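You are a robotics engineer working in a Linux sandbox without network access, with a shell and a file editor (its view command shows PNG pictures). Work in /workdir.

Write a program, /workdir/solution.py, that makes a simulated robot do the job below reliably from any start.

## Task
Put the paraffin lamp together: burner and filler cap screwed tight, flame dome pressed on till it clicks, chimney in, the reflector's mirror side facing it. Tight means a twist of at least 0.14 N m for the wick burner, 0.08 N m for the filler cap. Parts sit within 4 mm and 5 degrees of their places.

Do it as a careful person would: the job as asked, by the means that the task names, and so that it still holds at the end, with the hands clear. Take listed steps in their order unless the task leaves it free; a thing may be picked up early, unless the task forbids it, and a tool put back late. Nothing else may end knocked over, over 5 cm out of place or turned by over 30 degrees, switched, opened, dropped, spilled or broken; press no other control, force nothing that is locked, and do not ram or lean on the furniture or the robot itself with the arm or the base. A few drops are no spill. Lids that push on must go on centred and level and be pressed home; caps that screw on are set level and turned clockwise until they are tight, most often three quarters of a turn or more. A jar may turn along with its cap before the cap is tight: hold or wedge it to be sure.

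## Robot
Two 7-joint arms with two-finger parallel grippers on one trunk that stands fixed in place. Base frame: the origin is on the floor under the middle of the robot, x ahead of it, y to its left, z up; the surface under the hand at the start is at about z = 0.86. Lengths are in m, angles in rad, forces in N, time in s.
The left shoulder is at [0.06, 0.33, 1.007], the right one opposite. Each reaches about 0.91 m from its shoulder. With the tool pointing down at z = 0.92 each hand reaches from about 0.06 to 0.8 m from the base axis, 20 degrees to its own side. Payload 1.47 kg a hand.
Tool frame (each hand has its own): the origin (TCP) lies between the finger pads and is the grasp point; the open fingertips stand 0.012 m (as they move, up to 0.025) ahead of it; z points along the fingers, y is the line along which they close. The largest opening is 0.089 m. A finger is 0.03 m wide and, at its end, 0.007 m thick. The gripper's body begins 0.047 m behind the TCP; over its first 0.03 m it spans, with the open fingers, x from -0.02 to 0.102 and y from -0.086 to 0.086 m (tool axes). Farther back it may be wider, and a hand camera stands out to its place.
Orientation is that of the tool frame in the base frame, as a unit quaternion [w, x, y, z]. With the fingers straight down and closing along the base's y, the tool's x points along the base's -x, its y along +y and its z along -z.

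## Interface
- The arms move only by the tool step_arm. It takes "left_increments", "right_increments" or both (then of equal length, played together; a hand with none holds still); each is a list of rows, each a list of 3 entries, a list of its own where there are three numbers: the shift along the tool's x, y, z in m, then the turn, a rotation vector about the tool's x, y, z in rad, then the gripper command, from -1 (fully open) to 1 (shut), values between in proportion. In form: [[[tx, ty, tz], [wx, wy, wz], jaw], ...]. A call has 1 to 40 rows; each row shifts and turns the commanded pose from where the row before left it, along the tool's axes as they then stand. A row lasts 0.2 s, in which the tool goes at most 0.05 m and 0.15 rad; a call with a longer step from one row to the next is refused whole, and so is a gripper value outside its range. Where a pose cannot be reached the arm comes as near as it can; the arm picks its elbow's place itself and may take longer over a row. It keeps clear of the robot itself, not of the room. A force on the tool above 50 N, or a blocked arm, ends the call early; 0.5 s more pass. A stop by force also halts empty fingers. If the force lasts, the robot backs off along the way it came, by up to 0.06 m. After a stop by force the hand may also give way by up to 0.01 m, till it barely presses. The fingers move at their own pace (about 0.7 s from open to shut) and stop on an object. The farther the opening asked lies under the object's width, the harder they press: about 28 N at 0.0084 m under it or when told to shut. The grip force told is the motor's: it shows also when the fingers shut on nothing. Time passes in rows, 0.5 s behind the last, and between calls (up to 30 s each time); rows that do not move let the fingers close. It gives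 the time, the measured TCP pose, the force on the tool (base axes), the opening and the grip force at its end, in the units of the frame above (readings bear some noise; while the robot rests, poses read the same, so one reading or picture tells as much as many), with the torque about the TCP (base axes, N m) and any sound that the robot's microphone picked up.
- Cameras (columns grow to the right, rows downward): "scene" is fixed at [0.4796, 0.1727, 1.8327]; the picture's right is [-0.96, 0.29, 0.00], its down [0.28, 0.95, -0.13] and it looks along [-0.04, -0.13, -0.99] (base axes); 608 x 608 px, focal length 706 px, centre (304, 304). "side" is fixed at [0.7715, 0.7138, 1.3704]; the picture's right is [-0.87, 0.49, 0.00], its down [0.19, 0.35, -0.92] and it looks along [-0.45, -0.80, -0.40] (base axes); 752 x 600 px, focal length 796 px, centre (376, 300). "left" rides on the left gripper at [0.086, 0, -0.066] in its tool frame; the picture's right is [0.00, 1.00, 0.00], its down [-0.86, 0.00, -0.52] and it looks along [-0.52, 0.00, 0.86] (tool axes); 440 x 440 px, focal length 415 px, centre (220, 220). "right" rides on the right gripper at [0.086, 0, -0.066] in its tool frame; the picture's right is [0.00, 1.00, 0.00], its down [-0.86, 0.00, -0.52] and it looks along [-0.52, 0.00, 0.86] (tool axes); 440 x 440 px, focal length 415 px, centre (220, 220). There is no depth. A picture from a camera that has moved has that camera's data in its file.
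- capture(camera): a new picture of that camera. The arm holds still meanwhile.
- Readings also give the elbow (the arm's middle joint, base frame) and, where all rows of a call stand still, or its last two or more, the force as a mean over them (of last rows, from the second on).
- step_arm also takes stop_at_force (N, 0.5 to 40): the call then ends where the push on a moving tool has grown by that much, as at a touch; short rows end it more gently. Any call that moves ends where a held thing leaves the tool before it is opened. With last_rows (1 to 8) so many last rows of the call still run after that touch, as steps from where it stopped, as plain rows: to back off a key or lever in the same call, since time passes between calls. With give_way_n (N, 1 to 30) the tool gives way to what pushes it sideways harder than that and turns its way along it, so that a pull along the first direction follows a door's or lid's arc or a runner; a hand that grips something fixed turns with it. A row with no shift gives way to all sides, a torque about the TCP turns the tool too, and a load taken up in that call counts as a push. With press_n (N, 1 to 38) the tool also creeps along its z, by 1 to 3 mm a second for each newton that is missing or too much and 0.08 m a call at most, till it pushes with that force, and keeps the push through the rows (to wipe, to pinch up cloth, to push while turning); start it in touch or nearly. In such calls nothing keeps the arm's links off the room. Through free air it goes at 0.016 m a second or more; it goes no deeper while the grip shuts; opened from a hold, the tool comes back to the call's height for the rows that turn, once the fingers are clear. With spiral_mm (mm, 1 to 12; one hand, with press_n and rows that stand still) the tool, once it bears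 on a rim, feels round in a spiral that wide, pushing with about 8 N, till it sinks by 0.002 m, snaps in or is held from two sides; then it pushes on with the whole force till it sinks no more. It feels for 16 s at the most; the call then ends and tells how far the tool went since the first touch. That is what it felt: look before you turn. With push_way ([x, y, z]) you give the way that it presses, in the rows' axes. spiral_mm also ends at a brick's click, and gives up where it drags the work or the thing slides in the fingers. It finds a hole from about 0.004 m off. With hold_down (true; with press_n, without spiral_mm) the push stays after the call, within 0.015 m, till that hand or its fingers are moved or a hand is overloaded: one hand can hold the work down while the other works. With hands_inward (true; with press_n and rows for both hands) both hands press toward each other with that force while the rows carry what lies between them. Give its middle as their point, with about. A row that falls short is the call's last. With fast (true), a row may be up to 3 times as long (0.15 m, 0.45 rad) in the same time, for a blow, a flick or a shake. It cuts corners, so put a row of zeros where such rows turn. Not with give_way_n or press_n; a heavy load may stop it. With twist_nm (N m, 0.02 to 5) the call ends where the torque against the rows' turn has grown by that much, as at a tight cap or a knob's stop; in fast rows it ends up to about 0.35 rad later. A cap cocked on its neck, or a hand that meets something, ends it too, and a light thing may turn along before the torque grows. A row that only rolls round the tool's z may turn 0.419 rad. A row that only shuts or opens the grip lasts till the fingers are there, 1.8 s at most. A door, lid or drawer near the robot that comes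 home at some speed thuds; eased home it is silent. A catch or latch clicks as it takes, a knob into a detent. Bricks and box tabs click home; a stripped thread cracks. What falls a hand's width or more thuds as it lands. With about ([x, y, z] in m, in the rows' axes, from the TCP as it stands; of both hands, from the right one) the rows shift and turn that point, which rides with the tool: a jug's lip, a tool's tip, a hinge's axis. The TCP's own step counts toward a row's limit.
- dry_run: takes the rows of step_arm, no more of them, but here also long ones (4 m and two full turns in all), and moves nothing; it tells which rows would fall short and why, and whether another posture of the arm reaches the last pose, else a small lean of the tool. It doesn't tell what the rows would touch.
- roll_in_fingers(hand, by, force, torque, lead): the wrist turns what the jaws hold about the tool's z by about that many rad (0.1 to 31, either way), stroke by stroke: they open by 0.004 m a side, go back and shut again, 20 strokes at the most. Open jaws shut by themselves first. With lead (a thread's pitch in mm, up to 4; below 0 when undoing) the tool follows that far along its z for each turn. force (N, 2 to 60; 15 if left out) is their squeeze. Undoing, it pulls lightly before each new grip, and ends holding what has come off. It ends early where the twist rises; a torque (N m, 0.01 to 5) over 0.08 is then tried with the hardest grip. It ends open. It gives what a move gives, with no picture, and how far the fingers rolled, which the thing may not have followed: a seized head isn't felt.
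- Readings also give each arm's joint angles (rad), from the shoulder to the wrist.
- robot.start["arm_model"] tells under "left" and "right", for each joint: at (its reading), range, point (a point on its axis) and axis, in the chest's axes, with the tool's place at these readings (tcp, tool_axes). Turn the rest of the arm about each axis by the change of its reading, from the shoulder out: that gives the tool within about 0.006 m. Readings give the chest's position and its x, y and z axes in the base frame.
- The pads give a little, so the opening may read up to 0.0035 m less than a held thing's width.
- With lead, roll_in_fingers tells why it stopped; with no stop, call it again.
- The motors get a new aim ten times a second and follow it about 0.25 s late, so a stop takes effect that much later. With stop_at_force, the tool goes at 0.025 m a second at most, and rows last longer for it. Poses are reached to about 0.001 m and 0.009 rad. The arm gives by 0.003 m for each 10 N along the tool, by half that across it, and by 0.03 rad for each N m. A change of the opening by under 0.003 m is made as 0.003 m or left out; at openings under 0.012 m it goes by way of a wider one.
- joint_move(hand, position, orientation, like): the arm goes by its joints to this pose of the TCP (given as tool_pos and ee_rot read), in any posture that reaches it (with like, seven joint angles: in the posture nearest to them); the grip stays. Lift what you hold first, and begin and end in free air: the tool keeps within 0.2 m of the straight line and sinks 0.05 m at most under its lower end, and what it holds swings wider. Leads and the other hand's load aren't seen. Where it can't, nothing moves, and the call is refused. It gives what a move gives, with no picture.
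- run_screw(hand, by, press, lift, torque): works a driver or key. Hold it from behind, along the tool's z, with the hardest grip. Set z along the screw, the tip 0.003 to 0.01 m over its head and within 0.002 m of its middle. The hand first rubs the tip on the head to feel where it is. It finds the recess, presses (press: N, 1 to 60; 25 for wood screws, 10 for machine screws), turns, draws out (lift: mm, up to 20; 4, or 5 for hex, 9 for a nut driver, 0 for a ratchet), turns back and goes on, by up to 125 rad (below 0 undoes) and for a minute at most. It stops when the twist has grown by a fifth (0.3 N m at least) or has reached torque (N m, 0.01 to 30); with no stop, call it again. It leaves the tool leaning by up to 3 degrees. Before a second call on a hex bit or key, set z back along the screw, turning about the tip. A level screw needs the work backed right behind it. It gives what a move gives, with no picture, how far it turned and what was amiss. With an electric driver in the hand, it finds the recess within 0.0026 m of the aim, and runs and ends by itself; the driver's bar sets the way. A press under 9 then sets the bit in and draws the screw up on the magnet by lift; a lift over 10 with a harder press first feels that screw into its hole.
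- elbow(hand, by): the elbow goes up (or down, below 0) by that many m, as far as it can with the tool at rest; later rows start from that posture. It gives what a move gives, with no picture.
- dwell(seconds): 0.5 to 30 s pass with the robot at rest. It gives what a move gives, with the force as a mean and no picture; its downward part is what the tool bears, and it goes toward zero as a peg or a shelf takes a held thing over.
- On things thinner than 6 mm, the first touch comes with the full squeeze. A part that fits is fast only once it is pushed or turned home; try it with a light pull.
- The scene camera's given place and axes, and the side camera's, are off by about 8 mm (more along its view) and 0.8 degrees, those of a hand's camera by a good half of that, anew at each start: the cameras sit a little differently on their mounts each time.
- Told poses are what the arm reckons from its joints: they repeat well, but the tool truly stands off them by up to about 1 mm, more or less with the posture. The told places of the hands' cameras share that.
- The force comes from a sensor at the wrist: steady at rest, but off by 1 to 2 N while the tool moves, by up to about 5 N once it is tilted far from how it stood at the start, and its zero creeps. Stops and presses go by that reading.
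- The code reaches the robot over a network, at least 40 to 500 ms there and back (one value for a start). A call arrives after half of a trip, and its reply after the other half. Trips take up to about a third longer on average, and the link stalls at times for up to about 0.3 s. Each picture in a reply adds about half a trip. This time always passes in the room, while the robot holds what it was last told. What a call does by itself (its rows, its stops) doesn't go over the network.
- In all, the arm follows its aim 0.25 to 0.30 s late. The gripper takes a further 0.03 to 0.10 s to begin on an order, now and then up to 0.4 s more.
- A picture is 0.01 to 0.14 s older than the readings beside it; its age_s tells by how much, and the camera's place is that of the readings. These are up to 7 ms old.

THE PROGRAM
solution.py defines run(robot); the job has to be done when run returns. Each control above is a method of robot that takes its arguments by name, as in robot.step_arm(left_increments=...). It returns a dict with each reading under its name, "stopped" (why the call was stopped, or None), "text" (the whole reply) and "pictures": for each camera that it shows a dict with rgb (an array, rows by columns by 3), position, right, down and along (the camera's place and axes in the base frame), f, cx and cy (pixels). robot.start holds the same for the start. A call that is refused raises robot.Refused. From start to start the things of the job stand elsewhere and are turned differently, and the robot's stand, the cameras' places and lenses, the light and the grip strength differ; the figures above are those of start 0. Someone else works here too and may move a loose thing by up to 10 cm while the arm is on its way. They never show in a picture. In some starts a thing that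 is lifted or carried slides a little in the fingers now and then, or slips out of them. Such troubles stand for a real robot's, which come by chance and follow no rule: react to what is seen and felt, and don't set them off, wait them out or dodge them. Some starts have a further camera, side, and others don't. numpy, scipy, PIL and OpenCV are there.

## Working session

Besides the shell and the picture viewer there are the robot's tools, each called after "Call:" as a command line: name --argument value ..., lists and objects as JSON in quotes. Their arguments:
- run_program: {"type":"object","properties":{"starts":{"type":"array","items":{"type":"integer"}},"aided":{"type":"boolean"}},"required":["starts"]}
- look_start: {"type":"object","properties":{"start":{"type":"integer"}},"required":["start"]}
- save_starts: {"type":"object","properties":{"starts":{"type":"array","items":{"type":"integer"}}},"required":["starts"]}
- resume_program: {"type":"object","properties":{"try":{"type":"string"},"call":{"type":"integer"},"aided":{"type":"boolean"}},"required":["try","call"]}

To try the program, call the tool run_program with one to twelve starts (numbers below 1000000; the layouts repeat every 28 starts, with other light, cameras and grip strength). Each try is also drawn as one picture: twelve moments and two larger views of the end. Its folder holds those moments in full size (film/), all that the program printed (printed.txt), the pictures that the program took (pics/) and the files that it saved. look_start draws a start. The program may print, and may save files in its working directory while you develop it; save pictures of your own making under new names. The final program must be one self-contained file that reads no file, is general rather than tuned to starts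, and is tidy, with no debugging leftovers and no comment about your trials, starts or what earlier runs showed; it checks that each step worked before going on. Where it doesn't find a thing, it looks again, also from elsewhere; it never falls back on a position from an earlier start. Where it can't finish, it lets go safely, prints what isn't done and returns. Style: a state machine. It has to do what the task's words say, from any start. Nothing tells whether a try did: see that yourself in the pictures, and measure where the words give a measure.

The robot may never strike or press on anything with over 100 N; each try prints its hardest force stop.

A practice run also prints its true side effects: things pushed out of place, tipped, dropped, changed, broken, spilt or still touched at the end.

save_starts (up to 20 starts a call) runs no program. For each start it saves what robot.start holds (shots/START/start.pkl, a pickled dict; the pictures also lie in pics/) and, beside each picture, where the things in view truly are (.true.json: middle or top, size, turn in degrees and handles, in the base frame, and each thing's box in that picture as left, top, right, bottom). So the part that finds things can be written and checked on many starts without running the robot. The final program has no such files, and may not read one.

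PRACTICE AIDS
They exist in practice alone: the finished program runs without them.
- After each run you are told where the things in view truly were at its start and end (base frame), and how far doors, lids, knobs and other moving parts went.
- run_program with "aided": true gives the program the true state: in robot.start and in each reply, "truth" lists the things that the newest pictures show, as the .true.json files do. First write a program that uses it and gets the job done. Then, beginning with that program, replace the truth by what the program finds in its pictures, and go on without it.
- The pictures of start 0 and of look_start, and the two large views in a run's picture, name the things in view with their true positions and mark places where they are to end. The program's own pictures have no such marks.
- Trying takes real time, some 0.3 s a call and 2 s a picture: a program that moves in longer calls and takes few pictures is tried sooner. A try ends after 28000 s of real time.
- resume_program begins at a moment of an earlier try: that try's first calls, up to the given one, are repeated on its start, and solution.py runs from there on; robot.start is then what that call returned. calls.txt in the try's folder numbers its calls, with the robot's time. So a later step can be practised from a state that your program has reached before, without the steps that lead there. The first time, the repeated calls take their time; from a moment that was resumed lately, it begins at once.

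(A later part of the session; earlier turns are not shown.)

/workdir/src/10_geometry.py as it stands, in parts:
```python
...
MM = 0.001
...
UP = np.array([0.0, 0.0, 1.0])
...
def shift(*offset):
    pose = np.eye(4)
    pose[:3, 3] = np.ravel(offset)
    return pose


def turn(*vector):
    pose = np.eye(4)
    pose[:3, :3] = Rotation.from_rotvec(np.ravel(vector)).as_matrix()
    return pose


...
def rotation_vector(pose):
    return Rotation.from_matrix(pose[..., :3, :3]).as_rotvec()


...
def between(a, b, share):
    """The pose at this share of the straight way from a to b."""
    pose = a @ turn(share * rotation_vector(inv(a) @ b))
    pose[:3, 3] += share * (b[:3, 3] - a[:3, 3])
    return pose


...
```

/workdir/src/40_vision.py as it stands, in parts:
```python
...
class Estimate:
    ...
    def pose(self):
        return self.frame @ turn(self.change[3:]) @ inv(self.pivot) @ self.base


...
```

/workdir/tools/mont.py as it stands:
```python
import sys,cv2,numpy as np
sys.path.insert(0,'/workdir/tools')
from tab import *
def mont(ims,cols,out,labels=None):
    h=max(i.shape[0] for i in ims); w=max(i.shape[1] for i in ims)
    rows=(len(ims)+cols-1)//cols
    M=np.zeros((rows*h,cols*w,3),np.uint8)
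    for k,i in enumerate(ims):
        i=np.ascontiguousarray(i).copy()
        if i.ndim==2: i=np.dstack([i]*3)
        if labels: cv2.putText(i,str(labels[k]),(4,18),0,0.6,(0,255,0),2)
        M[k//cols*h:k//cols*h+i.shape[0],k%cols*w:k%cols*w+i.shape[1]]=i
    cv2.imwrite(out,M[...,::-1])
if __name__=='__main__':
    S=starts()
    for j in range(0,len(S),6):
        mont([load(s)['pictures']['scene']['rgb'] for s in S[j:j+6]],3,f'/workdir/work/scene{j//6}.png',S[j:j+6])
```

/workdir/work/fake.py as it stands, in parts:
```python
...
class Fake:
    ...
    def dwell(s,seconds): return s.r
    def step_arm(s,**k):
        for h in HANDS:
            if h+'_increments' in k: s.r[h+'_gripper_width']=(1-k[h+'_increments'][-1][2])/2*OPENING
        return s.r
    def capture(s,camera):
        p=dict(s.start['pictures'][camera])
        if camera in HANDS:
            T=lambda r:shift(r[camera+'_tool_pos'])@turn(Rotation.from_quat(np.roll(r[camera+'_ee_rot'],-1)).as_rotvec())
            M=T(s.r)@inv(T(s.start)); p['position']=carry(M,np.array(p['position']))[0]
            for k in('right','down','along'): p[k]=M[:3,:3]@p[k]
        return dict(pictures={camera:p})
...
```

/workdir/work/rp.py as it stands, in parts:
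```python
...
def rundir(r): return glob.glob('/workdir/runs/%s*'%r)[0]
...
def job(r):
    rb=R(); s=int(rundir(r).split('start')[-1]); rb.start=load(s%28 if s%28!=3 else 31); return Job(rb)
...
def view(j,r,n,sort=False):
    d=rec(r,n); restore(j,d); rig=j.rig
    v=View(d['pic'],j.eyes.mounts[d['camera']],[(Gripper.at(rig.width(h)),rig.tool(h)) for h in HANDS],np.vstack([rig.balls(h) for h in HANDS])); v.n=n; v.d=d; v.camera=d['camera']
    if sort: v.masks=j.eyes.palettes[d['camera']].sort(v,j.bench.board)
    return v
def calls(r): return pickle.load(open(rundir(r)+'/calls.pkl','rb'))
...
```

```bash
cd /workdir; cut -c1-230 runs/012_start6/printed.txt | head -120; cat work/dev.py; ls work runs
```

```text
   0.0 CALIBRATE None #0 (1 s real)
  67.6   tank at [ 0.5483 -0.0234  0.9129] tilt 0.0 | err [ 1.3  1.6 -0.1] true tilt 0 yaw -0.22
  67.6   mount left [-0.3 -0.2  4.3 -0.5 -1.1  5.9]
  67.6   mount right [ 1.   0.3 -4.2  9.6 -3.4  0.4]
  67.6   mount scene [ 3.  -7.5  0.4 11.1 12.8  2.5]
  67.6 SURVEY None #39 (77 s real)
  96.8   shows chimney True [(47, 0.46), (50, 0.64)] at [0.4563 0.1477 0.955 ] tilt 0.3 | err [-0.7 -1.3  1. ] true tilt 0
 111.6   shows reflector True [(53, 0.7), (56, 0.62)] at [0.6429 0.1284 0.9516] tilt 0.8 | err [-2.1 -1.6  1.6] true tilt 2
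 126.4   shows wick burner True [(59, 0.67), (62, 0.7)] at [ 0.5077 -0.2689  0.886 ] tilt 0.4 | err [-0.3  1.1  0. ] true tilt 0
 149.1   shows flame dome True [(65, 0.71), (73, 0.52)] at [ 0.6627 -0.1597  0.888 ] tilt 0.6 | err [-0.3  0.3  1. ] true tilt 0
 161.3   shows filler cap True [(76, 0.69), (79, 0.72)] at [ 0.4835 -0.1799  0.8797] tilt 0.9 | err [-0.5  0.1 -1.3] true tilt 0
 161.3 CHOOSE wick burner #79 (190 s real)
 161.3   plan ('right', 0.8, 'tool tilt 0', 'lean 0', 0.0576, None)
 161.3 PICK wick burner #79 (193 s real)
 172.7   confirm #84 [ 2.6 -0.3  0.3] at [ 0.5077 -0.2689  0.886 ] tilt 0.4 | err [-0.3  1.1  0. ] true tilt 0
Setback: the fingers missed the wick burner.
 180.7 RECOVER wick burner #88 (211 s real)
 182.7 SURVEY wick burner #89 (213 s real)
 205.8   shows wick burner True [(98, 0.74), (102, 0.71)] at [ 0.4546 -0.3345  0.8864] tilt 0.3 | err [2.6 1.5 0.4] true tilt 0
 205.8 CHOOSE wick burner #102 (240 s real)
 205.8   plan ('left', 1.1, 'tool tilt 45', 'lean 45', 0.0576, None)
 205.8 PICK wick burner #102 (242 s real)
 225.8   confirm #111 [ 1.3 -0.5 -0.7] at [ 0.4546 -0.3345  0.8864] tilt 0.3 | err [2.6 1.5 0.4] true tilt 0
 232.6   hold left 0.0575 part in tool [-34.    0.   39.8] [ 0.707  0.    -0.707]
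 234.2 CARRY wick burner #115 (271 s real)
 239.1 ALIGN wick burner #117 (279 s real)
 261.7   measure True [(121, 0.73), (124, 0.58), (125, 0.75)] misfit [ 0.8 53.4  0.6] at [ 0.5471 -0.0245  1.0065] tilt 0.6 | err [-0.9  2.5  0.5] true tilt 0 | tank  err [-0.2 -0.1 -0.8] true tilt 0
 261.7   hold left 0.0575 part in tool [-34.2  -0.1  37.4] [ 0.71   0.01  -0.704]
 261.7 LOWER wick burner #125 (331 s real)
 271.1    #127 step_arm stop: ommanded pose now lies on the row's line, as far along as the tool got heard: None
 271.1 RELEASE wick burner #127 (344 s real)
 271.1   height 1.1 [-0.3  0.3 -0.9]
 275.0 FASTEN wick burner #130 (350 s real)
 275.0 SCREW wick burner #130 (350 s real)
 275.0   stroke ('right', 4.6)
 326.3    #143 step_arm stop: e grew by the amount asked; the commanded pose is now the measured one heard: None
 333.3   twist 0.590 [-1.3 -2.4  6.5]
 337.1 CHECK wick burner #152 (447 s real)
 349.1   measure True [(156, 0.62), (160, 0.6)] misfit [0.2 1.4 0.1] at [ 0.5476 -0.0243  0.954 ] tilt 0.1 | err [-0.4  2.7  0. ] true tilt 0 | tank  err [-0.5  0.7 -1.3] true tilt 0
 349.1 SURVEY wick burner #160 (462 s real)
 357.4 CHOOSE filler cap #165 (471 s real)
 357.4   plan ('right', 2.1, 'tool tilt 1', 'lean 0', 0.0266, None)
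 357.4 PICK filler cap #165 (473 s real)
 369.0   confirm #171 [ 1.2 -0.2  0. ] at [ 0.4835 -0.1799  0.8797] tilt 0.9 | err [-0.5  0.1 -1.3] true tilt 0
 375.0   hold right 0.0267 part in tool [ 0.   0.  31.8] [-0. -0. -1.]
 377.3 CARRY filler cap #175 (493 s real)
 378.9 ALIGN filler cap #176 (496 s real)
 398.2   measure True [(181, 0.36), (187, -0.01), (188, 0.61)] misfit [ 0.5 48.3  2. ] at [ 0.5461 -0.0814  0.9843] tilt 2.0 | err [-0.9 -0.4 -1.7] true tilt 1 | tank  err [-1.6  1.8 -0.4] true tilt 0
 398.2   hold right 0.0267 part in tool [ 0.3 -1.1 32.8] [ 0.033  0.007 -0.999]
 398.2 LOWER filler cap #188 (532 s real)
 405.5    #190 step_arm stop: ommanded pose now lies on the row's line, as far along as the tool got heard: None
 407.0 ALIGN filler cap #191 (545 s real)
 432.7   measure True [(196, 0.37), (202, 0.04), (203, 0.65)] misfit [ 1.  50.7  0.6] at [ 0.5459 -0.0799  0.987 ] tilt 0.6 | err [-1.1  0.1 -1. ] true tilt 1 | tank  err [-1.8  2.  -0. ] true tilt 0
 432.7   hold right 0.0265 part in tool [ 0.5 -1.  32.5] [ 0.042  0.006 -0.999]
 432.7 LOWER filler cap #203 (594 s real)
 439.8    #205 step_arm stop: ommanded pose now lies on the row's line, as far along as the tool got heard: None
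 441.3 ALIGN filler cap #206 (606 s real)
 463.4   measure True [(211, 0.32), (217, 0.03), (218, 0.63)] misfit [ 0.9 50.4  0.6] at [ 0.5452 -0.0816  0.9866] tilt 0.6 | err [-1.8  0.4 -1.4] true tilt 1 | tank  err [-1.7  1.9 -0.1] true tilt 0
 463.4   hold right 0.0265 part in tool [ 0.1 -1.2 32.8] [ 0.048  0.001 -0.999]
 463.4 LOWER filler cap #218 (647 s real)
 470.9    #220 step_arm stop: ommanded pose now lies on the row's line, as far along as the tool got heard: None
 472.4 ALIGN filler cap #221 (660 s real)
 494.3   measure True [(226, 0.3), (231, 0.08), (232, 0.63)] misfit [ 0.1 50.6  1.4] at [ 0.5459 -0.0806  0.9867] tilt 1.4 | err [-1.1  0.4 -1.3] true tilt 0 | tank  err [-1.8  2.1 -0.2] true tilt 0
 494.3   hold right 0.0265 part in tool [ 0.2 -1.2 32.8] [ 0.071 -0.003 -0.997]
 494.3 LOWER filler cap #232 (701 s real)
 501.5    #234 step_arm stop: ommanded pose now lies on the row's line, as far along as the tool got heard: None
 503.1 ALIGN filler cap #235 (715 s real)
 522.6   measure True [(240, 0.51), (246, 0.59), (247, 0.45)] misfit [ 4.9 54.   4. ] at [ 0.5452 -0.0764  0.99  ] tilt 4.0 | err [-1.8  4.6  2. ] true tilt 0 | tank  err [-1.8  2.  -0.3] true tilt 0
 522.6   hold right 0.0265 part in tool [ 4.9 -0.9 29.2] [ 0.032 -0.052 -0.998]
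 522.6 LOWER filler cap #247 (750 s real)
 530.0    #249 step_arm stop: ommanded pose now lies on the row's line, as far along as the tool got heard: None
 531.6 ALIGN filler cap #250 (763 s real)
 544.9   measure True [(253, 0.16), (258, 0.03), (259, 0.73)] misfit [ 1.5 57.  33.8] at [ 0.5451 -0.0781  0.9909] tilt 33.8 | err [-1.9  8.9  6.9] true tilt 4 | tank  err [-2.5  1.4 -1. ] true tilt 0
 544.9   hold right 0.0265 part in tool [ 4.4 -1.7 23.5] [ 0.577 -0.019 -0.816]
Setback: the filler cap does not go in.
 544.9 RECOVER filler cap #259 (788 s real)
Setback: there is no place to set the filler cap down.
 544.9 RECOVER filler cap #259 (788 s real)
Setback: there is no place to set the filler cap down.
 544.9 RECOVER filler cap #259 (788 s real)
Setback: there is no place to set the filler cap down.
 544.9 RECOVER filler cap #259 (788 s real)
Setback: there is no place to set the filler cap down.
 544.9 RECOVER filler cap #259 (788 s real)
Setback: there is no place to set the filler cap down.
 544.9 RECOVER filler cap #259 (788 s real)
Setback: there is no place to set the filler cap down.
 544.9 RECOVER filler cap #259 (788 s real)
Setback: there is no place to set the filler cap down.
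 544.9 RECOVER filler cap #259 (788 s real)
Setback: there is no place to set the filler cap down.
 544.9 RECOVER filler cap #259 (788 s real)
Setback: there is no place to set the filler cap down.
 544.9 RECOVER filler cap #259 (788 s real)
Setback: there is no place to set the filler cap down.
 544.9 REPORT filler cap #259 (788 s real)
Not done: filler cap, flame dome, chimney, reflector.
import sys,pickle,glob,time; sys.path.insert(0,'/workdir/tools')
from mont import *
def src(*pre):
    return ''.join(open(f).read()+'\n\n' for f in sorted(glob.glob('/workdir/src/*.py')) if not pre or f.split('/')[-1][:2] in pre)
def overlay(view,items,c=None,half=None,out=600,others=(),raw=False):
    G=sys.modules['__main__'].__dict__
    uv=[view.project(G['carry'](p,G['visible_edges'](t,p,view,others)[0])) for t,p in items]
    if c is None:
        a=view.project(G['carry'](items[0][1],items[0][0].points)); c=(a.min(0)+a.max(0))/2; half=half or np.ptp(a,axis=0).max()*0.6+5
    sc=out/2/half; A=np.array([[sc,0,-(c[0]-half)*sc],[0,sc,-(c[1]-half)*sc]],float)
    im=cv2.warpAffine(view.rgb,A,(out,out),flags=cv2.INTER_CUBIC)
    if not raw:
        for u in np.vstack(uv)*sc+A[:,2]: cv2.circle(im,tuple(u.round().astype(int)),1,(0,255,255),-1)
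    return im
runs:
003_start21
004_start6
005_start2
006_start2
007_start6
008_start6
009_start6
010_start27
010_start6
011_start6
012_start6

work:
a.txt
b.txt
bak
dev.py
devwrap.py
exp0.py
exp1.py
fake.py
g1.py
g2.py
g3.py
geo0.py
good.pkl
kin0.py
lib0.py
m.png
m13.png
m2.png
m27.png
p1.py
p2.py
p3.py
p4.py
p5.py
poses.pkl
q0.py
q1.py
q2.py
rp.py
scene0.png
scene1.png
scene2.png
scene3.png
scene4.png
scenecal.pkl
shape.py
t.py
x6.pkl
x6b.pkl
x7.pkl
```

```bash
cd /workdir/work; OMP_NUM_THREADS=1 python rp.py 012 "[181,187,188,240,246,247]" 3 500 && echo ok
```

```text
ok
```

View /workdir/work/m.png

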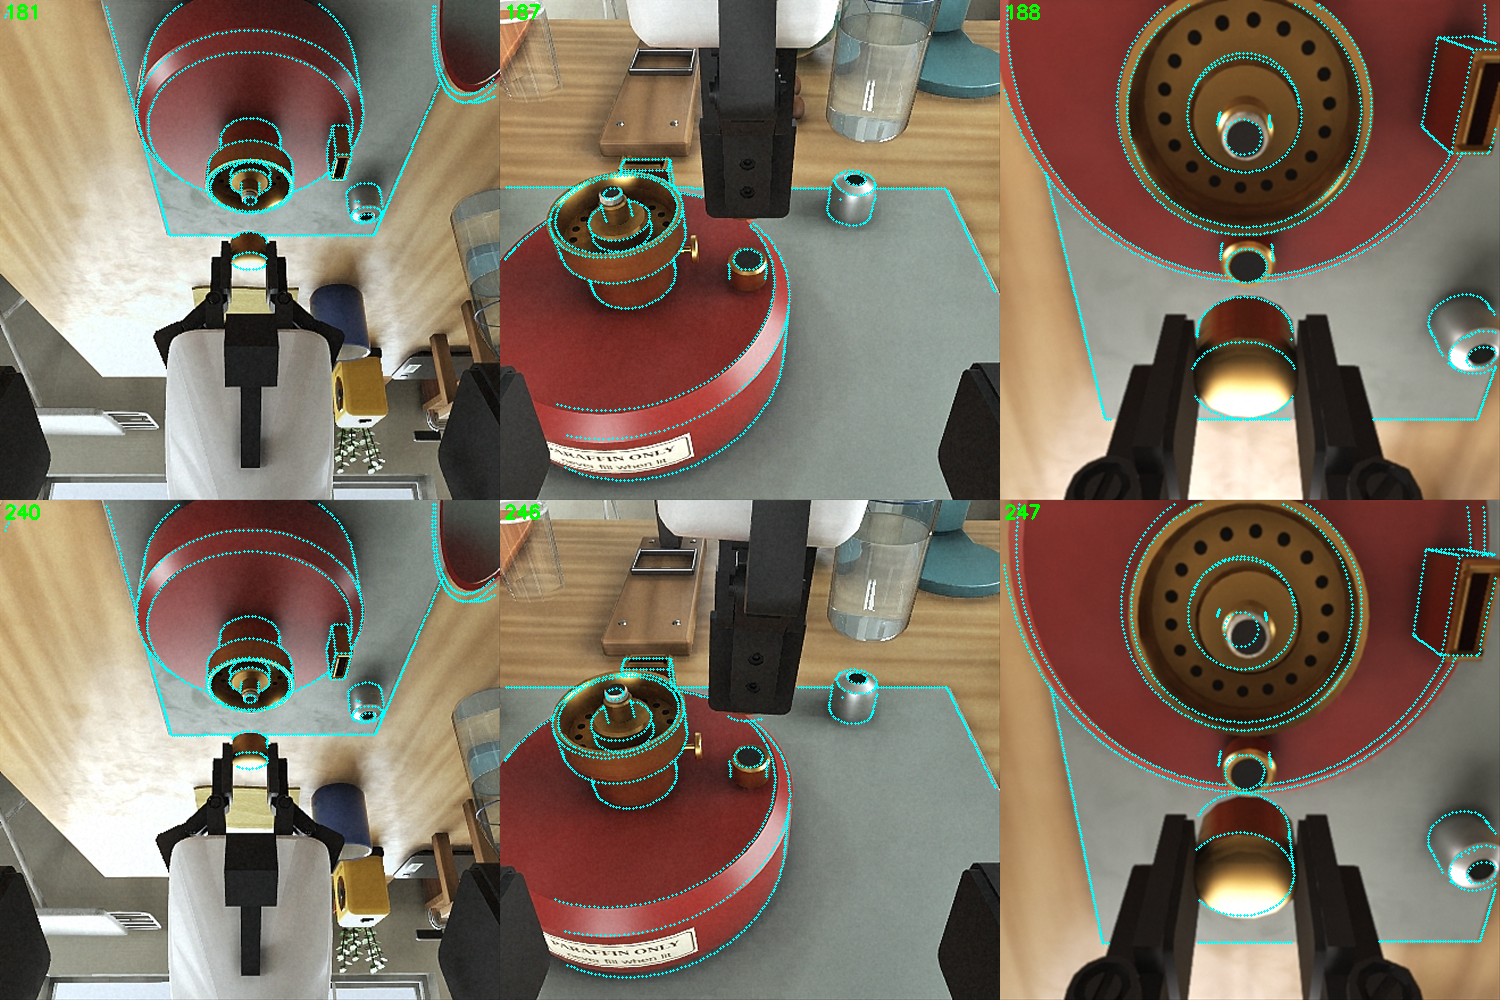

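```bash
cd /workdir/work; cat > t.py <<'E'
from rp import *
C=calls('012')
for n,k,a,o in C:
    if n in (126,127,128,189,190,191,204,205,219,220,233,234,248,249):
        h='left' if n<150 else 'right'
        print(n,k,o[h+'_tool_pos'],o[h+'_ee_rot'],o[h+'_wrist_force'],o[h+'_wrist_torque'],o['stopped'])
j=job('012')
N=[int(f[-8:-4]) for f in sorted(glob.glob(rundir('012')+'/views/*.pkl'))]
for n in N[:12]:
    v=view(j,'012',n); print(n,v.camera,v.eye,v.pose[:3,2],v.pose[:3,0])
E
OMP_NUM_THREADS=1 python t.py
```

```text
126 step_arm [0.5438, -0.0258, 1.0236] [-0.095, 0.892, 0.239, 0.372] [-0.2, 0.2, -1.8] [-0.03, -0.14, -0.01] None
127 step_arm [0.5446, -0.026, 0.985] [-0.096, 0.892, 0.239, 0.372] [-0.3, 0.3, -0.9] [0.02, -0.13, -0.01] stopped in row 16 (left hand): the force on the tool changed by as much as was asked; the commanded pose now lies on the row's line, as far along as the tool got
128 step_arm [0.5446, -0.026, 0.985] [-0.096, 0.892, 0.239, 0.372] [-0.2, 0.4, -1.0] [0.0, -0.13, -0.03] None
189 step_arm [0.5473, -0.0826, 1.0052] [-0.01, 0.708, 0.706, 0.012] [-0.1, 0.3, -0.1] [-0.03, -0.01, 0.0] None
190 step_arm [0.5474, -0.0835, 0.9692] [-0.008, 0.708, 0.706, 0.015] [-0.4, -0.4, 0.0] [0.01, -0.04, 0.0] stopped in row 14 (right hand): the force on the tool changed by as much as was asked; the commanded pose now lies on the row's line, as far along as the tool got
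191 step_arm [0.5467, -0.0819, 1.0109] [-0.01, 0.708, 0.706, 0.012] [-0.3, 0.0, -0.5] [0.0, -0.04, -0.02] None
204 step_arm [0.5473, -0.0818, 1.0053] [-0.014, 0.708, 0.706, 0.014] [-0.2, 0.6, -0.4] [-0.07, -0.03, -0.01] None
205 step_arm [0.5473, -0.0811, 0.9714] [-0.013, 0.708, 0.706, 0.015] [-0.4, 0.4, 0.1] [-0.07, -0.01, -0.01] stopped in row 13 (right hand): the force on the tool changed by as much as was asked; the commanded pose now lies on the row's line, as far along as the tool got
219 step_arm [0.5474, -0.083, 1.0062] [-0.015, 0.708, 0.705, 0.02] [-0.3, 0.3, -0.2] [-0.04, -0.05, -0.01] None
220 step_arm [0.5468, -0.0828, 0.9704] [-0.015, 0.708, 0.705, 0.02] [-0.2, 0.1, -0.5] [-0.01, -0.03, -0.01] stopped in row 15 (right hand): the force on the tool changed by as much as was asked; the commanded pose now lies on the row's line, as far along as the tool got
233 step_arm [0.5477, -0.0835, 1.0048] [-0.028, 0.708, 0.706, 0.02] [-0.3, 0.4, -0.4] [-0.05, -0.03, 0.01] None
234 step_arm [0.5474, -0.0836, 0.9695] [-0.028, 0.708, 0.706, 0.02] [-0.5, -1.1, 0.3] [-0.06, 0.0, 0.0] stopped in row 15 (right hand): the force on the tool changed by as much as was asked; the commanded pose now lies on the row's line, as far along as the tool got
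248 step_arm [0.5484, -0.0866, 1.0016] [-0.03, 0.708, 0.705, -0.004] [-0.1, 0.5, -0.1] [-0.04, -0.01, 0.01] None
249 step_arm [0.5482, -0.0851, 0.9697] [-0.031, 0.708, 0.705, -0.001] [0.3, 1.1, -0.2] [-0.01, -0.05, 0.0] stopped in row 14 (right hand): the force on the tool changed by as much as was asked; the commanded pose now lies on the row's line, as far along as the tool got
5 scene [0.4241 0.0979 1.8441] [ 0.0727 -0.1902 -0.9791] [-0.934  -0.3573  0.    ]
6 left [0.2176 0.6023 1.3175] [-0.2802 -0.491  -0.8249] [ 0.8671 -0.4982  0.0019]
7 right [ 0.2154 -0.6017  1.319 ] [-0.2817  0.4895 -0.8253] [-0.8672 -0.498   0.0007]
11 left [0.5545 0.0708 1.225 ] [ 0.0018 -0.1735 -0.9848] [-1.      0.0044 -0.0027]
15 left [ 0.3577 -0.0824  1.1498] [ 0.6568  0.268  -0.7048] [-0.3808  0.9246 -0.0033]
19 left [0.555  0.2139 1.1502] [-0.001  -0.7058 -0.7084] [ 1.      0.0012 -0.0025]
22 left [ 0.5924 -0.0162  1.2307] [-0.1565  0.0657 -0.9855] [-0.3828 -0.9239 -0.0008]
28 right [ 0.5556 -0.0724  1.2246] [-0.0001  0.1706 -0.9853] [ 1.     -0.0025 -0.0005]
32 right [0.3572 0.0813 1.1504] [ 0.6528 -0.2688 -0.7082] [0.3847 0.923  0.0044]
36 right [ 0.5558 -0.2163  1.1493] [ 0.0014  0.708  -0.7062] [-1.      0.0005 -0.0014]
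39 right [0.5926 0.0144 1.2294] [-0.1644 -0.0701 -0.9839] [ 0.3844 -0.9232  0.0015]
43 scene [0.4239 0.0899 1.8453] [ 0.0647 -0.2049 -0.9766] [-0.9357 -0.3525  0.012 ]
```

```bash
cd /workdir/work; cat > t.py <<'E'
from rp import *
C=calls('012')
def tool(o,h):
    w,x,y,z=o[h+'_ee_rot']; return shift(o[h+'_tool_pos'])@turn(Rotation.from_quat([x,y,z,w]).as_rotvec())
aim={}
for n,k,a,o in C:
    if k=='joint_move':
        h=a['hand']; w,x,y,z=a['orientation']; aim[h]=shift(a['position'])@turn(Rotation.from_quat([x,y,z,w]).as_rotvec())
    elif k=='step_arm':
        h='left' if 'left_increments' in a else 'right'
        if h not in aim: continue
        P=[aim[h]]
        for t,r,g in a[h+'_increments']: P.append(P[-1]@shift(t)@turn(r))
        aim[h]=P[-1]
        if o['stopped']:
            T=tool(o,h)
            if 'line' in o['stopped']:
                cand=[between(p,q,s) for p,q in zip(P,P[1:]) for s in np.linspace(0,1,30)]
                aim[h]=min(cand,key=lambda c:norm(c[:3,3]-T[:3,3]))
            else: aim[h]=T
    if n>105 and n<250:
        T=tool(o,h); print(n,k,h,'err',((T-aim[h])[:3,3]*1000).round(1),(rotation_vector(T@inv(aim[h]))*1000).round(0),o[h+'_wrist_force'],'STOP' if o['stopped'] else '', len(a.get(h+'_increments',[])))
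E
OMP_NUM_THREADS=1 python t.py
```

```text
106 step_arm left err [ 0.1 -0.2 -0.3] [-0. -1.  0.] [-0.2, 0.2, -1.0]  1
107 joint_move left err [ 1.1 -0.8 -0.3] [-3.  8. -1.] [-0.3, 0.1, -1.1]  0
108 joint_move left err [ 0.  -1.4 -0.2] [ 0. -1.  2.] [0.0, -0.5, -1.6]  0
109 joint_move left err [0.4 0.5 0.1] [3. 1. 8.] [0.0, 0.0, -1.5]  0
110 dwell left err [-0.  -0.1 -0.2] [ 3. -1. -1.] [-0.3, 0.1, -1.7]  0
112 step_arm left err [-0.4 -0.2  0.6] [ 3. -1. -1.] [-0.3, 0.1, -1.8]  1
113 step_arm left err [-0.2 -0.3  0.1] [ 4.  0. -1.] [-0.4, 0.1, -1.9]  13
114 step_arm left err [-0.1 -0.   0.2] [ 4.  0. -1.] [-0.2, 0.1, -1.9]  1
115 step_arm left err [0.2 0.5 0.5] [ 4.  0. -1.] [-0.1, -0.2, -2.5]  4
116 joint_move left err [-1.3 -1.1 -0.8] [ 4. -3.  1.] [-0.2, 0.1, -2.4]  0
117 joint_move left err [ 0.3  0.1 -0.4] [ 1. -3.  2.] [-0.5, 0.1, -2.0]  0
118 joint_move right err [0.4 1.3 0.6] [-1.  1.  2.] [0.0, 0.4, 0.1]  0
119 joint_move right err [0.9 1.1 0.1] [2. 0. 3.] [0.4, 0.0, -0.1]  0
120 dwell right err [ 0.5 -0.   0.4] [ 4. -2. -2.] [0.3, 0.0, 0.0]  0
122 joint_move right err [ 0.1  0.5 -0.3] [-2. -0.  2.] [0.1, 0.2, 0.2]  0
123 dwell right err [ 0.4  0.4 -0.3] [-1. -2.  1.] [0.1, 0.1, 0.2]  0
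126 step_arm left err [-0.5  0.2 -0.3] [ 0.  2. -1.] [-0.2, 0.2, -1.8]  1
127 step_arm left err [ 0.3  0.  -0. ] [ 2.  2. -1.] [-0.3, 0.3, -0.9] STOP 16
128 step_arm left err [ 0.3  0.  -0. ] [ 2.  2. -1.] [-0.2, 0.4, -1.0]  1
129 step_arm left err [ 0.4  0.  -0. ] [ 2.  2. -1.] [-0.1, 0.4, -1.1]  1
130 step_arm left err [ 0.  -0.4  0.2] [ 2.  2. -1.] [-0.2, 0.0, -1.0]  5
131 joint_move left err [ 0.6 -1.5 -0.7] [-0.  1. -3.] [-0.1, 0.3, -0.6]  0
132 joint_move left err [0.3 0.  0.5] [ 2.  3. -3.] [-0.3, 0.4, -0.8]  0
133 step_arm right err [ 0.5  0.4 -0.2] [-1. -2.  1.] [0.1, 0.2, -0.2]  1
134 joint_move right err [0.1 0.8 0.1] [-0.  0.  3.] [0.2, -0.2, -0.5]  0
135 dwell right err [ 0.3  0.3 -0. ] [ 2.  2. -1.] [-0.1, -0.2, -0.1]  0
137 step_arm right err [ 0.2 -0.5 -0. ] [ 2.  2. -1.] [0.0, -0.2, -0.1]  1
138 step_arm right err [ 0.6 -0.1 -0. ] [ 2.  2. -1.] [-0.2, -0.1, 0.0]  12
139 step_arm right err [ 0.5  0.6 -0.1] [-0. -2.  1.] [-0.3, 0.2, -0.4]  34
140 step_arm right err [ 0.2 -0.6 -0.5] [ 2. -2.  1.] [0.0, -0.3, 0.0]  34
141 step_arm right err [-0.1  0.6 -0.1] [ 4. -3.  5.] [0.1, 0.2, -0.3]  34
142 step_arm right err [-0.2  0.2 -0.1] [ 2. -2.  1.] [-0.1, 0.2, -0.2]  34
143 step_arm right err [0. 0. 0.] [-0. -0. -0.] [-0.6, 0.5, 0.2] STOP 34
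144 step_arm right err [0. 0. 0.] [-0. -0. -0.] [-0.1, 0.0, -0.4]  1
145 step_arm right err [-0.1 -0.1 -0.2] [ 2. -2.  7.] [-0.4, 0.1, -0.1]  1
146 step_arm right err [-0.   0.1 -0. ] [ 2. -2.  7.] [-0.3, 0.1, 0.1]  1
147 step_arm right err [-0.   0.2  4.9] [ 2. -2.  7.] [-2.2, -1.4, 7.2]  1
148 step_arm right err [-0.   0.2  4.9] [-1. -4. 11.] [-2.3, -0.9, 6.7]  1
149 step_arm right err [ 1.  -0.3  4. ] [-3. -8. 20.] [-1.3, -2.4, 6.5]  1
150 step_arm right err [ 0. -0.  0.] [-0. -0.  2.] [0.0, 0.1, 0.5]  1
151 step_arm right err [-0.1 -0.   0. ] [-0. -0.  2.] [0.0, 0.1, 0.1]  1
152 step_arm right err [ 0.4 -0.7 -0.8] [ 0.  0. -0.] [-0.3, 0.2, -0.2]  5
153 step_arm right err [ 0.6 -0.6 -0.5] [ 0.  0. -0.] [-0.2, -0.2, -0.2]  1
154 joint_move right err [ 0.6 -0.5  0.2] [ 3. -4. -2.] [-0.1, 0.1, -0.3]  0
155 dwell right err [ 0.6 -0.   0.4] [ 3. -2. -2.] [-0.1, 0.2, 0.0]  0
157 joint_move right err [ 0.5 -0.2 -0. ] [-1. -2. -1.] [-0.4, 0.3, -0.3]  0
158 joint_move right err [ 0.1 -0.3  0.1] [-1.  4. -1.] [0.1, 0.1, -0.1]  0
159 dwell right err [ 0.1 -0.1  0.1] [-1.  6.  2.] [0.2, 0.0, -0.1]  0
161 joint_move right err [ 0.  -0.2  0.6] [ 6. -2. -0.] [0.3, 0.1, -0.1]  0
162 joint_move right err [-0.4 -0.4 -0.1] [ 2. -1. -1.] [0.1, 0.1, -0.3]  0
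163 joint_move right err [ 0.3 -0.4  0. ] [ 8. -0. -5.] [-0.1, -0.6, 0.2]  0
164 dwell right err [0.1 0.5 0.1] [-4.  4. -3.] [-0.4, 0.2, -0.2]  0
166 step_arm right err [0.1 0.5 0.1] [-4.  4. -3.] [-0.4, 0.2, -0.2]  1
167 joint_move right err [-0.2  0.2  0.3] [ 1.  1. -2.] [-0.1, -0.2, -0.3]  0
168 joint_move right err [-0.9  0.5  0.3] [2. 2. 0.] [-0.3, 0.4, -0.2]  0
169 joint_move right err [-0.8 -0.1 -0.9] [-2. -1.  3.] [0.0, -0.1, -0.3]  0
170 dwell right err [-0.4 -0.  -0. ] [-2. -4. -0.] [-0.1, 0.0, -0.3]  0
172 step_arm right err [-0.3 -0.7 -0. ] [-3. -3. -0.] [-0.3, 0.1, -0.1]  1
173 step_arm right err [-0.8 -0.7  0.8] [-0. -3. -0.] [0.2, 0.1, -0.2]  13
174 step_arm right err [-0.9 -0.7  0.9] [-0. -3. -0.] [0.0, 0.0, 0.0]  1
175 step_arm right err [ 0.   0.7 -0.7] [-3. -3. -0.] [-0.4, 0.1, -0.4]  4
176 joint_move right err [-0.1  0.4 -0.9] [0. 6. 1.] [-0.2, 0.2, -0.8]  0
177 step_arm left err [ 0.4 -0.2  0.2] [ 2.  3. -3.] [0.1, -0.2, -0.9]  1
178 joint_move left err [ 0.1 -0.4  0.1] [ 1.  1. -1.] [0.1, 0.3, -1.0]  0
179 joint_move left err [-0.3  0.6 -0.1] [-1.  1.  2.] [-0.2, 0.1, -1.3]  0
180 dwell left err [-0.3  0.7  0. ] [-1.  1.  2.] [-0.1, 0.2, -1.3]  0
182 joint_move left err [-0.1  1.5 -0.3] [-2. -2. -0.] [0.6, 0.3, -0.7]  0
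183 joint_move left err [-0.5  0.1 -0.6] [ 1.  1. -3.] [-0.1, 0.2, -1.9]  0
184 joint_move left err [-0.1  0.8 -0. ] [-1.  1.  2.] [-0.2, -0.2, -1.9]  0
185 joint_move left err [-0.2 -0.7 -0.4] [-3.  2. -4.] [-0.2, -0.1, -2.0]  0
186 dwell left err [-0.1 -0.6 -0.4] [-3.  2. -4.] [0.0, 0.1, -2.0]  0
189 step_arm right err [ 0.4 -0.  -0.1] [-2.  4.  0.] [-0.1, 0.3, -0.1]  1
190 step_arm right err [ 0.5 -0.9 -0. ] [-0. -3. -0.] [-0.4, -0.4, 0.0] STOP 15
191 step_arm right err [ 0.1 -0.2  0.5] [-2.  2. -0.] [-0.3, 0.0, -0.5]  4
192 joint_move left err [-0.3  0.5  0.2] [-1.  3. -7.] [0.0, 0.0, -1.1]  0
193 joint_move left err [-0.5  0.  -0.4] [-1. -4. -1.] [0.4, 0.3, -1.5]  0
194 joint_move left err [-0.3  1.   0.5] [2. 5. 2.] [0.1, 0.2, -1.2]  0
195 dwell left err [-0.3  0.9  0.5] [2. 5. 2.] [0.0, 0.2, -1.2]  0
197 joint_move left err [-0.7 -0.   1.3] [-1. -3. -4.] [-0.3, -0.2, -0.8]  0
198 joint_move left err [ 0.3  1.  -0.4] [-1. -1.  2.] [-0.1, -0.1, -1.8]  0
199 joint_move left err [ 0.  -0.5 -0.2] [ 3. -6.  2.] [-0.1, -0.1, -1.9]  0
200 joint_move left err [ 0.  -0.1  0.1] [ 6. -0. -1.] [-0.1, 0.0, -2.0]  0
201 dwell left err [-0.2 -0.1 -0.1] [ 4. -0. -2.] [-0.2, 0.2, -2.2]  0
204 step_arm right err [ 0.9  0.1 -0.1] [-3.  4.  0.] [-0.2, 0.6, -0.4]  1
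205 step_arm right err [1.  0.8 0. ] [-3.  1.  0.] [-0.4, 0.4, 0.1] STOP 15
206 step_arm right err [0.4 0.7 0.5] [-1. -3. -0.] [-0.2, 0.4, -0.3]  4
207 joint_move left err [ 0.  -0.3 -0.6] [ 1. -3. -3.] [-0.3, 0.0, -1.8]  0
208 joint_move left err [-0.3  0.1 -0. ] [-0. -1.  1.] [-0.3, 0.0, -2.2]  0
209 joint_move left err [ 0.2  0.1 -0.1] [-2. -3.  2.] [-0.2, 0.3, -1.1]  0
210 dwell left err [-0.2 -0.2 -0.3] [-2. -3.  2.] [-0.1, 0.2, -1.0]  0
212 joint_move left err [ 1.1  0.2 -1.1] [3. 3. 2.] [-0.1, 0.1, -1.6]  0
213 joint_move left err [0.2 0.1 0.4] [1. 1. 2.] [-0.2, 0.0, -0.7]  0
214 joint_move left err [-0.1 -0.7  0.6] [-1.  3.  2.] [-0.2, 0.0, -2.0]  0
215 joint_move left err [-0.1 -0.6  0.8] [1. 1. 0.] [-0.6, 0.1, -2.0]  0
216 dwell left err [ 0.1 -0.1  0.7] [-0.  1. -1.] [-0.3, 0.1, -1.9]  0
219 step_arm right err [1.3 0.7 0.6] [-1. -5. -1.] [-0.3, 0.3, -0.2]  1
220 step_arm right err [ 0.7  0.8 -0. ] [-1. -5. -1.] [-0.2, 0.1, -0.5] STOP 16
221 step_arm right err [ 0.6  1.1 -0.2] [-3. -0. -1.] [-0.3, 0.2, -0.7]  4
222 joint_move left err [ 0.   0.6 -0.1] [-3. -3.  0.] [0.2, 0.1, -0.7]  0
223 joint_move left err [0.2 0.2 0. ] [ 1. -4.  1.] [0.0, 0.3, -1.2]  0
224 joint_move left err [-0.7 -1.1  0.9] [ 2.  4. -1.] [0.0, 0.2, -1.3]  0
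225 dwell left err [-0.6 -1.   1. ] [ 2.  4. -1.] [0.0, 0.2, -1.2]  0
227 joint_move left err [ 0.6 -0.5  0.6] [-2.  4.  2.] [0.1, -0.1, -1.0]  0
228 joint_move left err [-0.7 -0.1  0.1] [-1. -4. -4.] [-0.2, 0.1, -1.4]  0
229 joint_move left err [ 0.4  0.4 -0.2] [-1. -3. -1.] [-0.1, 0.3, -2.4]  0
230 dwell left err [-0.1 -0.   0.2] [-2. -3. -2.] [-0.2, 0.0, -2.1]  0
233 step_arm right err [ 1.   0.8 -0.7] [-5.  3. -1.] [-0.3, 0.4, -0.4]  1
234 step_arm right err [0.9 0.6 0. ] [-5.  3. -1.] [-0.5, -1.1, 0.3] STOP 15
235 step_arm right err [ 0.7  1.4 -0.8] [-3.  5. -3.] [0.0, 0.4, -0.5]  4
236 joint_move left err [-0.  -0.2  0.6] [-3. -1. -3.] [0.1, 0.0, -1.1]  0
237 joint_move left err [0.3 0.7 0.7] [-1.  1. -3.] [0.0, 0.3, -1.5]  0
238 joint_move left err [ 0.3 -0.   0.1] [-0.  0. -5.] [0.5, 0.5, -1.1]  0
239 dwell left err [ 0.3  0.3 -0.1] [-0. -2. -1.] [0.0, 0.4, -1.5]  0
241 joint_move left err [-0.3 -0.6 -0.2] [ 1.  3. -1.] [-0.3, -0.2, -1.7]  0
242 joint_move left err [-0.2 -0.4 -0.6] [ 5. -2. -1.] [-0.1, 0.0, -1.6]  0
243 joint_move left err [-0.5 -0.5  0.5] [ 0. -3. -2.] [0.0, 0.1, -2.1]  0
244 joint_move left err [-1.8 -0.7 -0.8] [-2.  2. -2.] [0.2, 0.1, -2.0]  0
245 dwell left err [-1.7 -0.6 -0.7] [-2.  2. -2.] [0.0, 0.1, -2.0]  0
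248 step_arm right err [1.1 1.  0. ] [ 0. -0. -2.] [-0.1, 0.5, -0.1]  2
249 step_arm right err [0.8 2.3 0. ] [ 6. -3. -2.] [0.3, 1.1, -0.2] STOP 16
```

```bash
cd /workdir; sed -n 185,192p runs/012_start6/calls.txt | cut -c1-150; cat src/10_geometry.py > solution.py; cat >> solution.py <<'E'

np.set_printoptions(precision=2, suppress=True, linewidth=200)
def run(robot):
    h='right'
    def tool(o):
        w,x,y,z=o[h+'_ee_rot']; return shift(o[h+'_tool_pos'])@turn(Rotation.from_quat([x,y,z,w]).as_rotvec())
    S=dict(o=robot.start); S['aim']=tool(robot.start)
    def go(p,n=1):
        d=S['aim'][:3,:3].T@(p-S['aim'][:3,3])/n
        S['o']=robot.step_arm(right_increments=[[d.tolist(),[0,0,0],1]]*n); S['aim'][:3,3]=p
        return S['o']
    def truth():
        T={t['name']:t for t in robot.capture(camera='right')['truth']}
        return T
    T=truth(); t0=tool(S['o'])[:3,3]
    for k,t in T.items():
        if 'cap' in k or 'tank' in k: print(k,t)
    cap=np.array(T['filler cap']['centre']); tk=T['lamp tank']
    a=np.radians(-0.2); neck=np.array(tk['centre'])+[0.058*np.sin(a),-0.058*np.cos(a),0]
    base=t0+(neck-cap)*[1,1,0]; base[2]=t0[2]+0.9405-(cap[2]-0.009)
    print('base',base*1000)
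    for off in [(0,0),(1,0),(2,0),(3,0),(-1,0),(-2,0),(-3,0),(0,1),(0,2),(0,3),(0,-1),(0,-2),(0,-3),(4.5,0),(0,4.5)]:
        p=base+np.r_[off,0]*MM
        go(p+3*MM*UP,2); o=robot.dwell(seconds=0.5); F0=np.array(o[h+'_wrist_force']); M0=np.array(o[h+'_wrist_torque'])
        print('off',off,'start',(tool(o)[:3,3]-base)*1000,flush=True)
        for z in (-4,-8,-12,-15):
            o=go(p+z*MM*UP,2); F=np.array(o[h+'_wrist_force'])-F0
            print('    z',z,'at',(tool(o)[:3,3]-base)*1000,'F',F,'M',np.array(o[h+'_wrist_torque'])-M0,flush=True)
            if F[2]>7: break
        go(p+3*MM*UP,3)
        T=truth(); print('    cap in hand',(np.array(T['filler cap']['centre'])-tool(S['o'])[:3,3])*1000,T['filler cap'].get('tilt'),'tank',np.array(T['lamp tank']['centre'])*1000)
E
```

```text
185 397.0 s joint_move
186 398.2 s dwell
187 398.5 s capture
188 398.9 s capture
189 401.9 s step_arm
190 405.5 s step_arm
191 407.0 s step_arm
192 413.1 s joint_move
```

Call:
resume_program --try "012" --call 189 --aided true

```text
refused: try: one of 003_start21, 004_start6, 005_start2, 006_start2, 007_start6, 008_start6, 009_start6, 010_start27, 010_start6, 012_start6
```

Call:
resume_program --try "012_start6" --call 189 --aided true

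```text
start 6: the program ran to its end; ended at 510 s after 99 calls; force stops 0; side effects: lamp filler is still touched; picture: runs/013_start6/film.png
truly, at the start (base frame, m): lamp chimney middle [0.457, 0.149, 0.954], turned 77.0 degrees; lamp reflector middle [0.645, 0.13, 0.95], turned -90.0 degrees; filler cap middle [0.484, -0.18, 0.881], turned 25.0 degrees; wick burner middle [0.508, -0.27, 0.886], turned -69.0 degrees; flame dome middle [0.663, -0.16, 0.887], turned 58.0 degrees; lamp tank middle [0.547, -0.025, 0.913], turned -90.0 degrees; lamp board middle [0.572, -0.025, 0.88], turned -90.0 degrees
truly, at the end (base frame, m): lamp chimney middle [0.457, 0.149, 0.954], turned 77.0 degrees; lamp reflector middle [0.646, 0.13, 0.95], turned -90.0 degrees; filler cap middle [0.549, -0.08, 0.953], turned 12.0 degrees; wick burner middle [0.546, -0.029, 0.954], turned 4.0 degrees; flame dome middle [0.663, -0.16, 0.887], turned 58.0 degrees; lamp tank middle [0.546, -0.026, 0.913], turned -91.0 degrees; lamp board middle [0.572, -0.025, 0.88], turned -90.0 degrees; soda bottle middle [0.81, -0.2, 0.96], turned -90.0 degrees; pecan middle [0.825, -0.075, 0.87], turned -10.0 degrees; pecan middle [0.825, -0.13, 0.87], turned -10.0 degrees; pecan middle [0.87, -0.075, 0.87], turned -10.0 degrees; pecan middle [0.87, -0.13, 0.87], turned -10.0 degrees; nut cracker middle [0.87, 0.01, 0.897], turned -90.0 degrees; mug middle [0.686, -0.447, 0.906], turned -70.0 degrees; tumbler middle [0.88, 0.15, 0.903], turned -90.0 degrees; wiping cloth middle [0.543, -0.483, 0.863], its own corners [[0.465, -0.399, 0.866], [0.46, -0.556, 0.863], [0.617, -0.564, 0.865], [0.622, -0.406, 0.863]], 100% lying open
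truly, parts that move: pressing cup slides from 0 (shut) to 82 (open) mm: -0 at the start, -0 to -0 on the way, -0 at the end
   z -8 at [-1.9 -0.2 -8. ] F [-1.9 -0.3 -0.3] M [-0.03  0.1  -0.02]
    z -12 at [-1.9 -0.2 -8. ] F [-2.1 -0.7  4.5] M [-0.09  0.2  -0.03]
    z -15 at [-1.9 -0.2 -8.1] F [-4.2 -1.9  8.7] M [-0.09  0.24 -0.03]
    cap in hand [  0.4   0.6 -22.8] 0 tank [546. -26. 913.]
off (-3, 0) start [-2.5 -0.3  3.3]
    z -4 at [-2.7 -0.  -4.1] F [ 0.4 -0.1 -0.1] M [ 0.03  0.06 -0.01]
    z -8 at [-3.1 -0.5 -8.2] F [-0.3 -0.3  0.6] M [ 0.01  0.01 -0.04]
    z -12 at [-3.1 -0.5 -8.2] F [-1.9 -1.3  4.9] M [-0.01  0.1  -0.04]
    z -15 at [-3.  -0.5 -8.2] F [-3.7 -2.3  9.3] M [-0.05  0.17 -0.05]
    cap in hand [  0.9   0.8 -22.5] 1 tank [546. -26. 913.]
off (0, 1) start [-0.3  1.   3.2]
    z -4 at [ 0.7  1.2 -0.1] F [-1.4 -0.5  5.4] M [-0.04  0.17  0.02]
    z -8 at [ 0.8  1.3 -0.2] F [-0.4 -0.2  9.4] M [-0.04  0.19  0.01]
    cap in hand [  0.3   0.6 -22.3] 1 tank [546. -26. 913.]
off (0, 2) start [-0.3  1.2  3. ]
    z -4 at [ 0.4  2.2 -0.4] F [-0.2  0.4  3.7] M [-0.01  0.04  0.01]
    z -8 at [ 0.5  2.3 -0.4] F [-1.3 -1.   9.8] M [-0.02  0.14  0.03]
    cap in hand [  0.1   0.9 -22.2] 1 tank [546. -26. 913.]
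off (0, 3) start [0.3 3.2 3.6]
    z -4 at [ 0.4  3.3 -0.4] F [-1.5 -0.6  5.1] M [-0.07  0.06  0.03]
    z -8 at [ 0.5  3.3 -0.4] F [-1.4  0.4  9.8] M [0.   0.11 0.  ]
    cap in hand [  0.3   1.  -22.2] 1 tank [546. -26. 913.]
off (0, -1) start [-0.3 -1.3  3.2]
    z -4 at [ 0.1 -1.2 -0.4] F [-1.3 -1.   5.1] M [0.05 0.08 0.01]
    z -8 at [ 0.5 -1.  -0.5] F [-2.9 -2.1 10.4] M [0.04 0.19 0.03]
    cap in hand [  0.6   0.8 -22.1] 1 tank [546. -26. 913.]
off (0, -2) start [-0.1 -2.6  3.5]
    z -4 at [ 0.  -2.7 -0.4] F [-1.3 -0.8  5.2] M [0.02 0.05 0.  ]
    z -8 at [ 0.2 -2.6 -0.4] F [-3.3 -1.8 10.7] M [-0.04  0.2   0.02]
    cap in hand [  0.8   1.2 -22.1] 1 tank [546. -26. 913.]
off (0, -3) start [ 0.5 -3.6  4.3]
    z -4 at [ 0.2 -3.9 -0.5] F [-0.5 -0.5  4.8] M [0.01 0.01 0.  ]
    z -8 at [ 0.4 -3.8 -0.5] F [-2.7 -1.6  9.5] M [-0.04  0.14  0.02]
    cap in hand [  0.7   1.4 -21.8] 1 tank [546. -26. 913.]
off (4.5, 0) start [ 4.3 -0.8  4.4]
    z -4 at [ 4.6 -0.4 -0.6] F [-0.9 -0.6  3.9] M [ 0.01  0.02 -0.01]
    z -8 at [ 4.9 -0.2 -0.7] F [-2.9 -1.4  9.1] M [-0.05  0.13 -0.01]
    cap in hand [  0.2   1.1 -22. ] 1 tank [546. -26. 913.]
off (0, 4.5) start [0.5 3.4 3.6]
    z -4 at [-0.1  3.4 -0.9] F [-0.3 -0.4  3.9] M [0.04 0.06 0.  ]
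    z -8 at [ 0.1  3.5 -0.9] F [-2.6 -1.7  9.1] M [0.   0.18 0.01]
    cap in hand [  1.1   1.6 -22.4] 1 tank [546. -26. 913.]
```

```bash
cd /workdir; cut -c1-300 runs/013_start6/printed.txt | head -48
```

```text
filler cap {'name': 'filler cap', 'centre': [0.547, -0.081, 0.983], 'size': [0.027, 0.027, 0.018], 'yaw': 8.0, 'tilt': 1, 'foot_top_z': [0.974, 0.992]}
lamp tank {'name': 'lamp tank', 'centre': [0.548, -0.025, 0.913], 'size': [0.16, 0.16, 0.082], 'yaw': -90.0, 'tilt': 0, 'foot_top_z': [0.872, 0.954]}
base [548.  -84.7 971.6]
off (0, 0) start [ 0.  -0.   2.9]
    z -4 at [-0.2 -0.1 -2.8] F [-2.4 -0.8  3.1] M [-0.06  0.15  0.02]
    z -8 at [-0.5  0.2 -8.1] F [-0.7 -0.1  0.1] M [-0.01 -0.02 -0.02]
    z -12 at [-0.4  0.2 -8.1] F [-5.2 -2.6  6.9] M [-0.04  0.15 -0.02]
    z -15 at [-0.4  0.2 -8.2] F [-7.3 -3.6 11.3] M [-0.07  0.2  -0.02]
    cap in hand [  0.5   1.4 -21.8] 1 tank [547. -25. 913.]
off (1, 0) start [ 1.1 -0.2  2.8]
    z -4 at [ 1.8  0.1 -0.3] F [-1.  -0.8  5.9] M [0.07 0.08 0.03]
    z -8 at [ 2.1  0.2 -0.6] F [-1.6 -1.3 11. ] M [0.04 0.15 0.02]
    cap in hand [  0.5   0.9 -22.3] 1 tank [547. -25. 913.]
off (2, 0) start [2.4 0.3 2.7]
    z -4 at [ 2.8  0.4 -0.6] F [-1.1 -0.4  4.7] M [-0.06 -0.01 -0.02]
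    z -8 at [ 2.8  0.5 -0.6] F [-1.7 -0.9  9.8] M [-0.08  0.06 -0.03]
    cap in hand [  0.3   1.4 -21.2] 1 tank [547. -25. 913.]
off (3, 0) start [ 3.2 -0.4  3.5]
    z -4 at [ 3.4 -0.  -0.6] F [-1.  -0.5  4.9] M [-0.05  0.06  0.01]
    z -8 at [ 3.7  0.1 -0.6] F [-3.6 -1.9 10.7] M [-0.07  0.18  0.01]
    cap in hand [ -0.1   0.9 -22.1] 1 tank [547. -25. 913.]
off (-1, 0) start [-0.9 -0.2  3. ]
    z -4 at [-1.   0.1 -2.9] F [-0.8  0.   1. ] M [-0.01  0.03 -0.01]
    z -8 at [-1.6 -0.  -8.4] F [ 0.5  0.9 -2.1] M [-0.06 -0.04  0.02]
    z -12 at [-1.5 -0.  -8.4] F [-2.2 -0.7  4.3] M [-0.09  0.12  0.01]
    z -15 at [-1.3 -0.  -8.4] F [-6.7 -2.8  9.5] M [-0.12  0.21  0.  ]
    cap in hand [  0.9   1.2 -22.9] 1 tank [546. -26. 913.]
off (-2, 0) start [-2.5  0.2  3.7]
    z -4 at [-2.5  0.4 -2.8] F [-1.2  0.4  1.2] M [ 0.01 -0.01  0.  ]
    z -8 at [-1.9 -0.2 -8. ] F [-1.9 -0.3 -0.3] M [-0.03  0.1  -0.02]
    z -12 at [-1.9 -0.2 -8. ] F [-2.1 -0.7  4.5] M [-0.09  0.2  -0.03]
    z -15 at [-1.9 -0.2 -8.1] F [-4.2 -1.9  8.7] M [-0.09  0.24 -0.03]
    cap in hand [  0.4   0.6 -22.8] 0 tank [546. -26. 913.]
off (-3, 0) start [-2.5 -0.3  3.3]
    z -4 at [-2.7 -0.  -4.1] F [ 0.4 -0.1 -0.1] M [ 0.03  0.06 -0.01]
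    z -8 at [-3.1 -0.5 -8.2] F [-0.3 -0.3  0.6] M [ 0.01  0.01 -0.04]
    z -12 at [-3.1 -0.5 -8.2] F [-1.9 -1.3  4.9] M [-0.01  0.1  -0.04]
    z -15 at [-3.  -0.5 -8.2] F [-3.7 -2.3  9.3] M [-0.05  0.17 -0.05]
    cap in hand [  0.9   0.8 -22.5] 1 tank [546. -26. 913.]
off (0, 1) start [-0.3  1.   3.2]
    z -4 at [ 0.7  1.2 -0.1] F [-1.4 -0.5  5.4] M [-0.04  0.17  0.02]
    z -8 at [ 0.8  1.3 -0.2] F [-0.4 -0.2  9.4] M [-0.04  0.19  0.01]
    cap in hand [  0.3   0.6 -22.3] 1 tank [546. -26. 913.]
off (0, 2) start [-0.3  1.2  3. ]
    z -4 at [ 0.4  2.2 -0.4] F [-0.2  0.4  3.7] M [-0.01  0.04  0.01]
    z -8 at [ 0.5  2.3 -0.4] F [-1.3 -1.   9.8] M [-0.02  0.14  0.03]
    cap in hand [  0.1   0.9 -22.2] 1 tank [546. -26. 913.]
off (0, 3) start [0.3 3.2 3.6]
```

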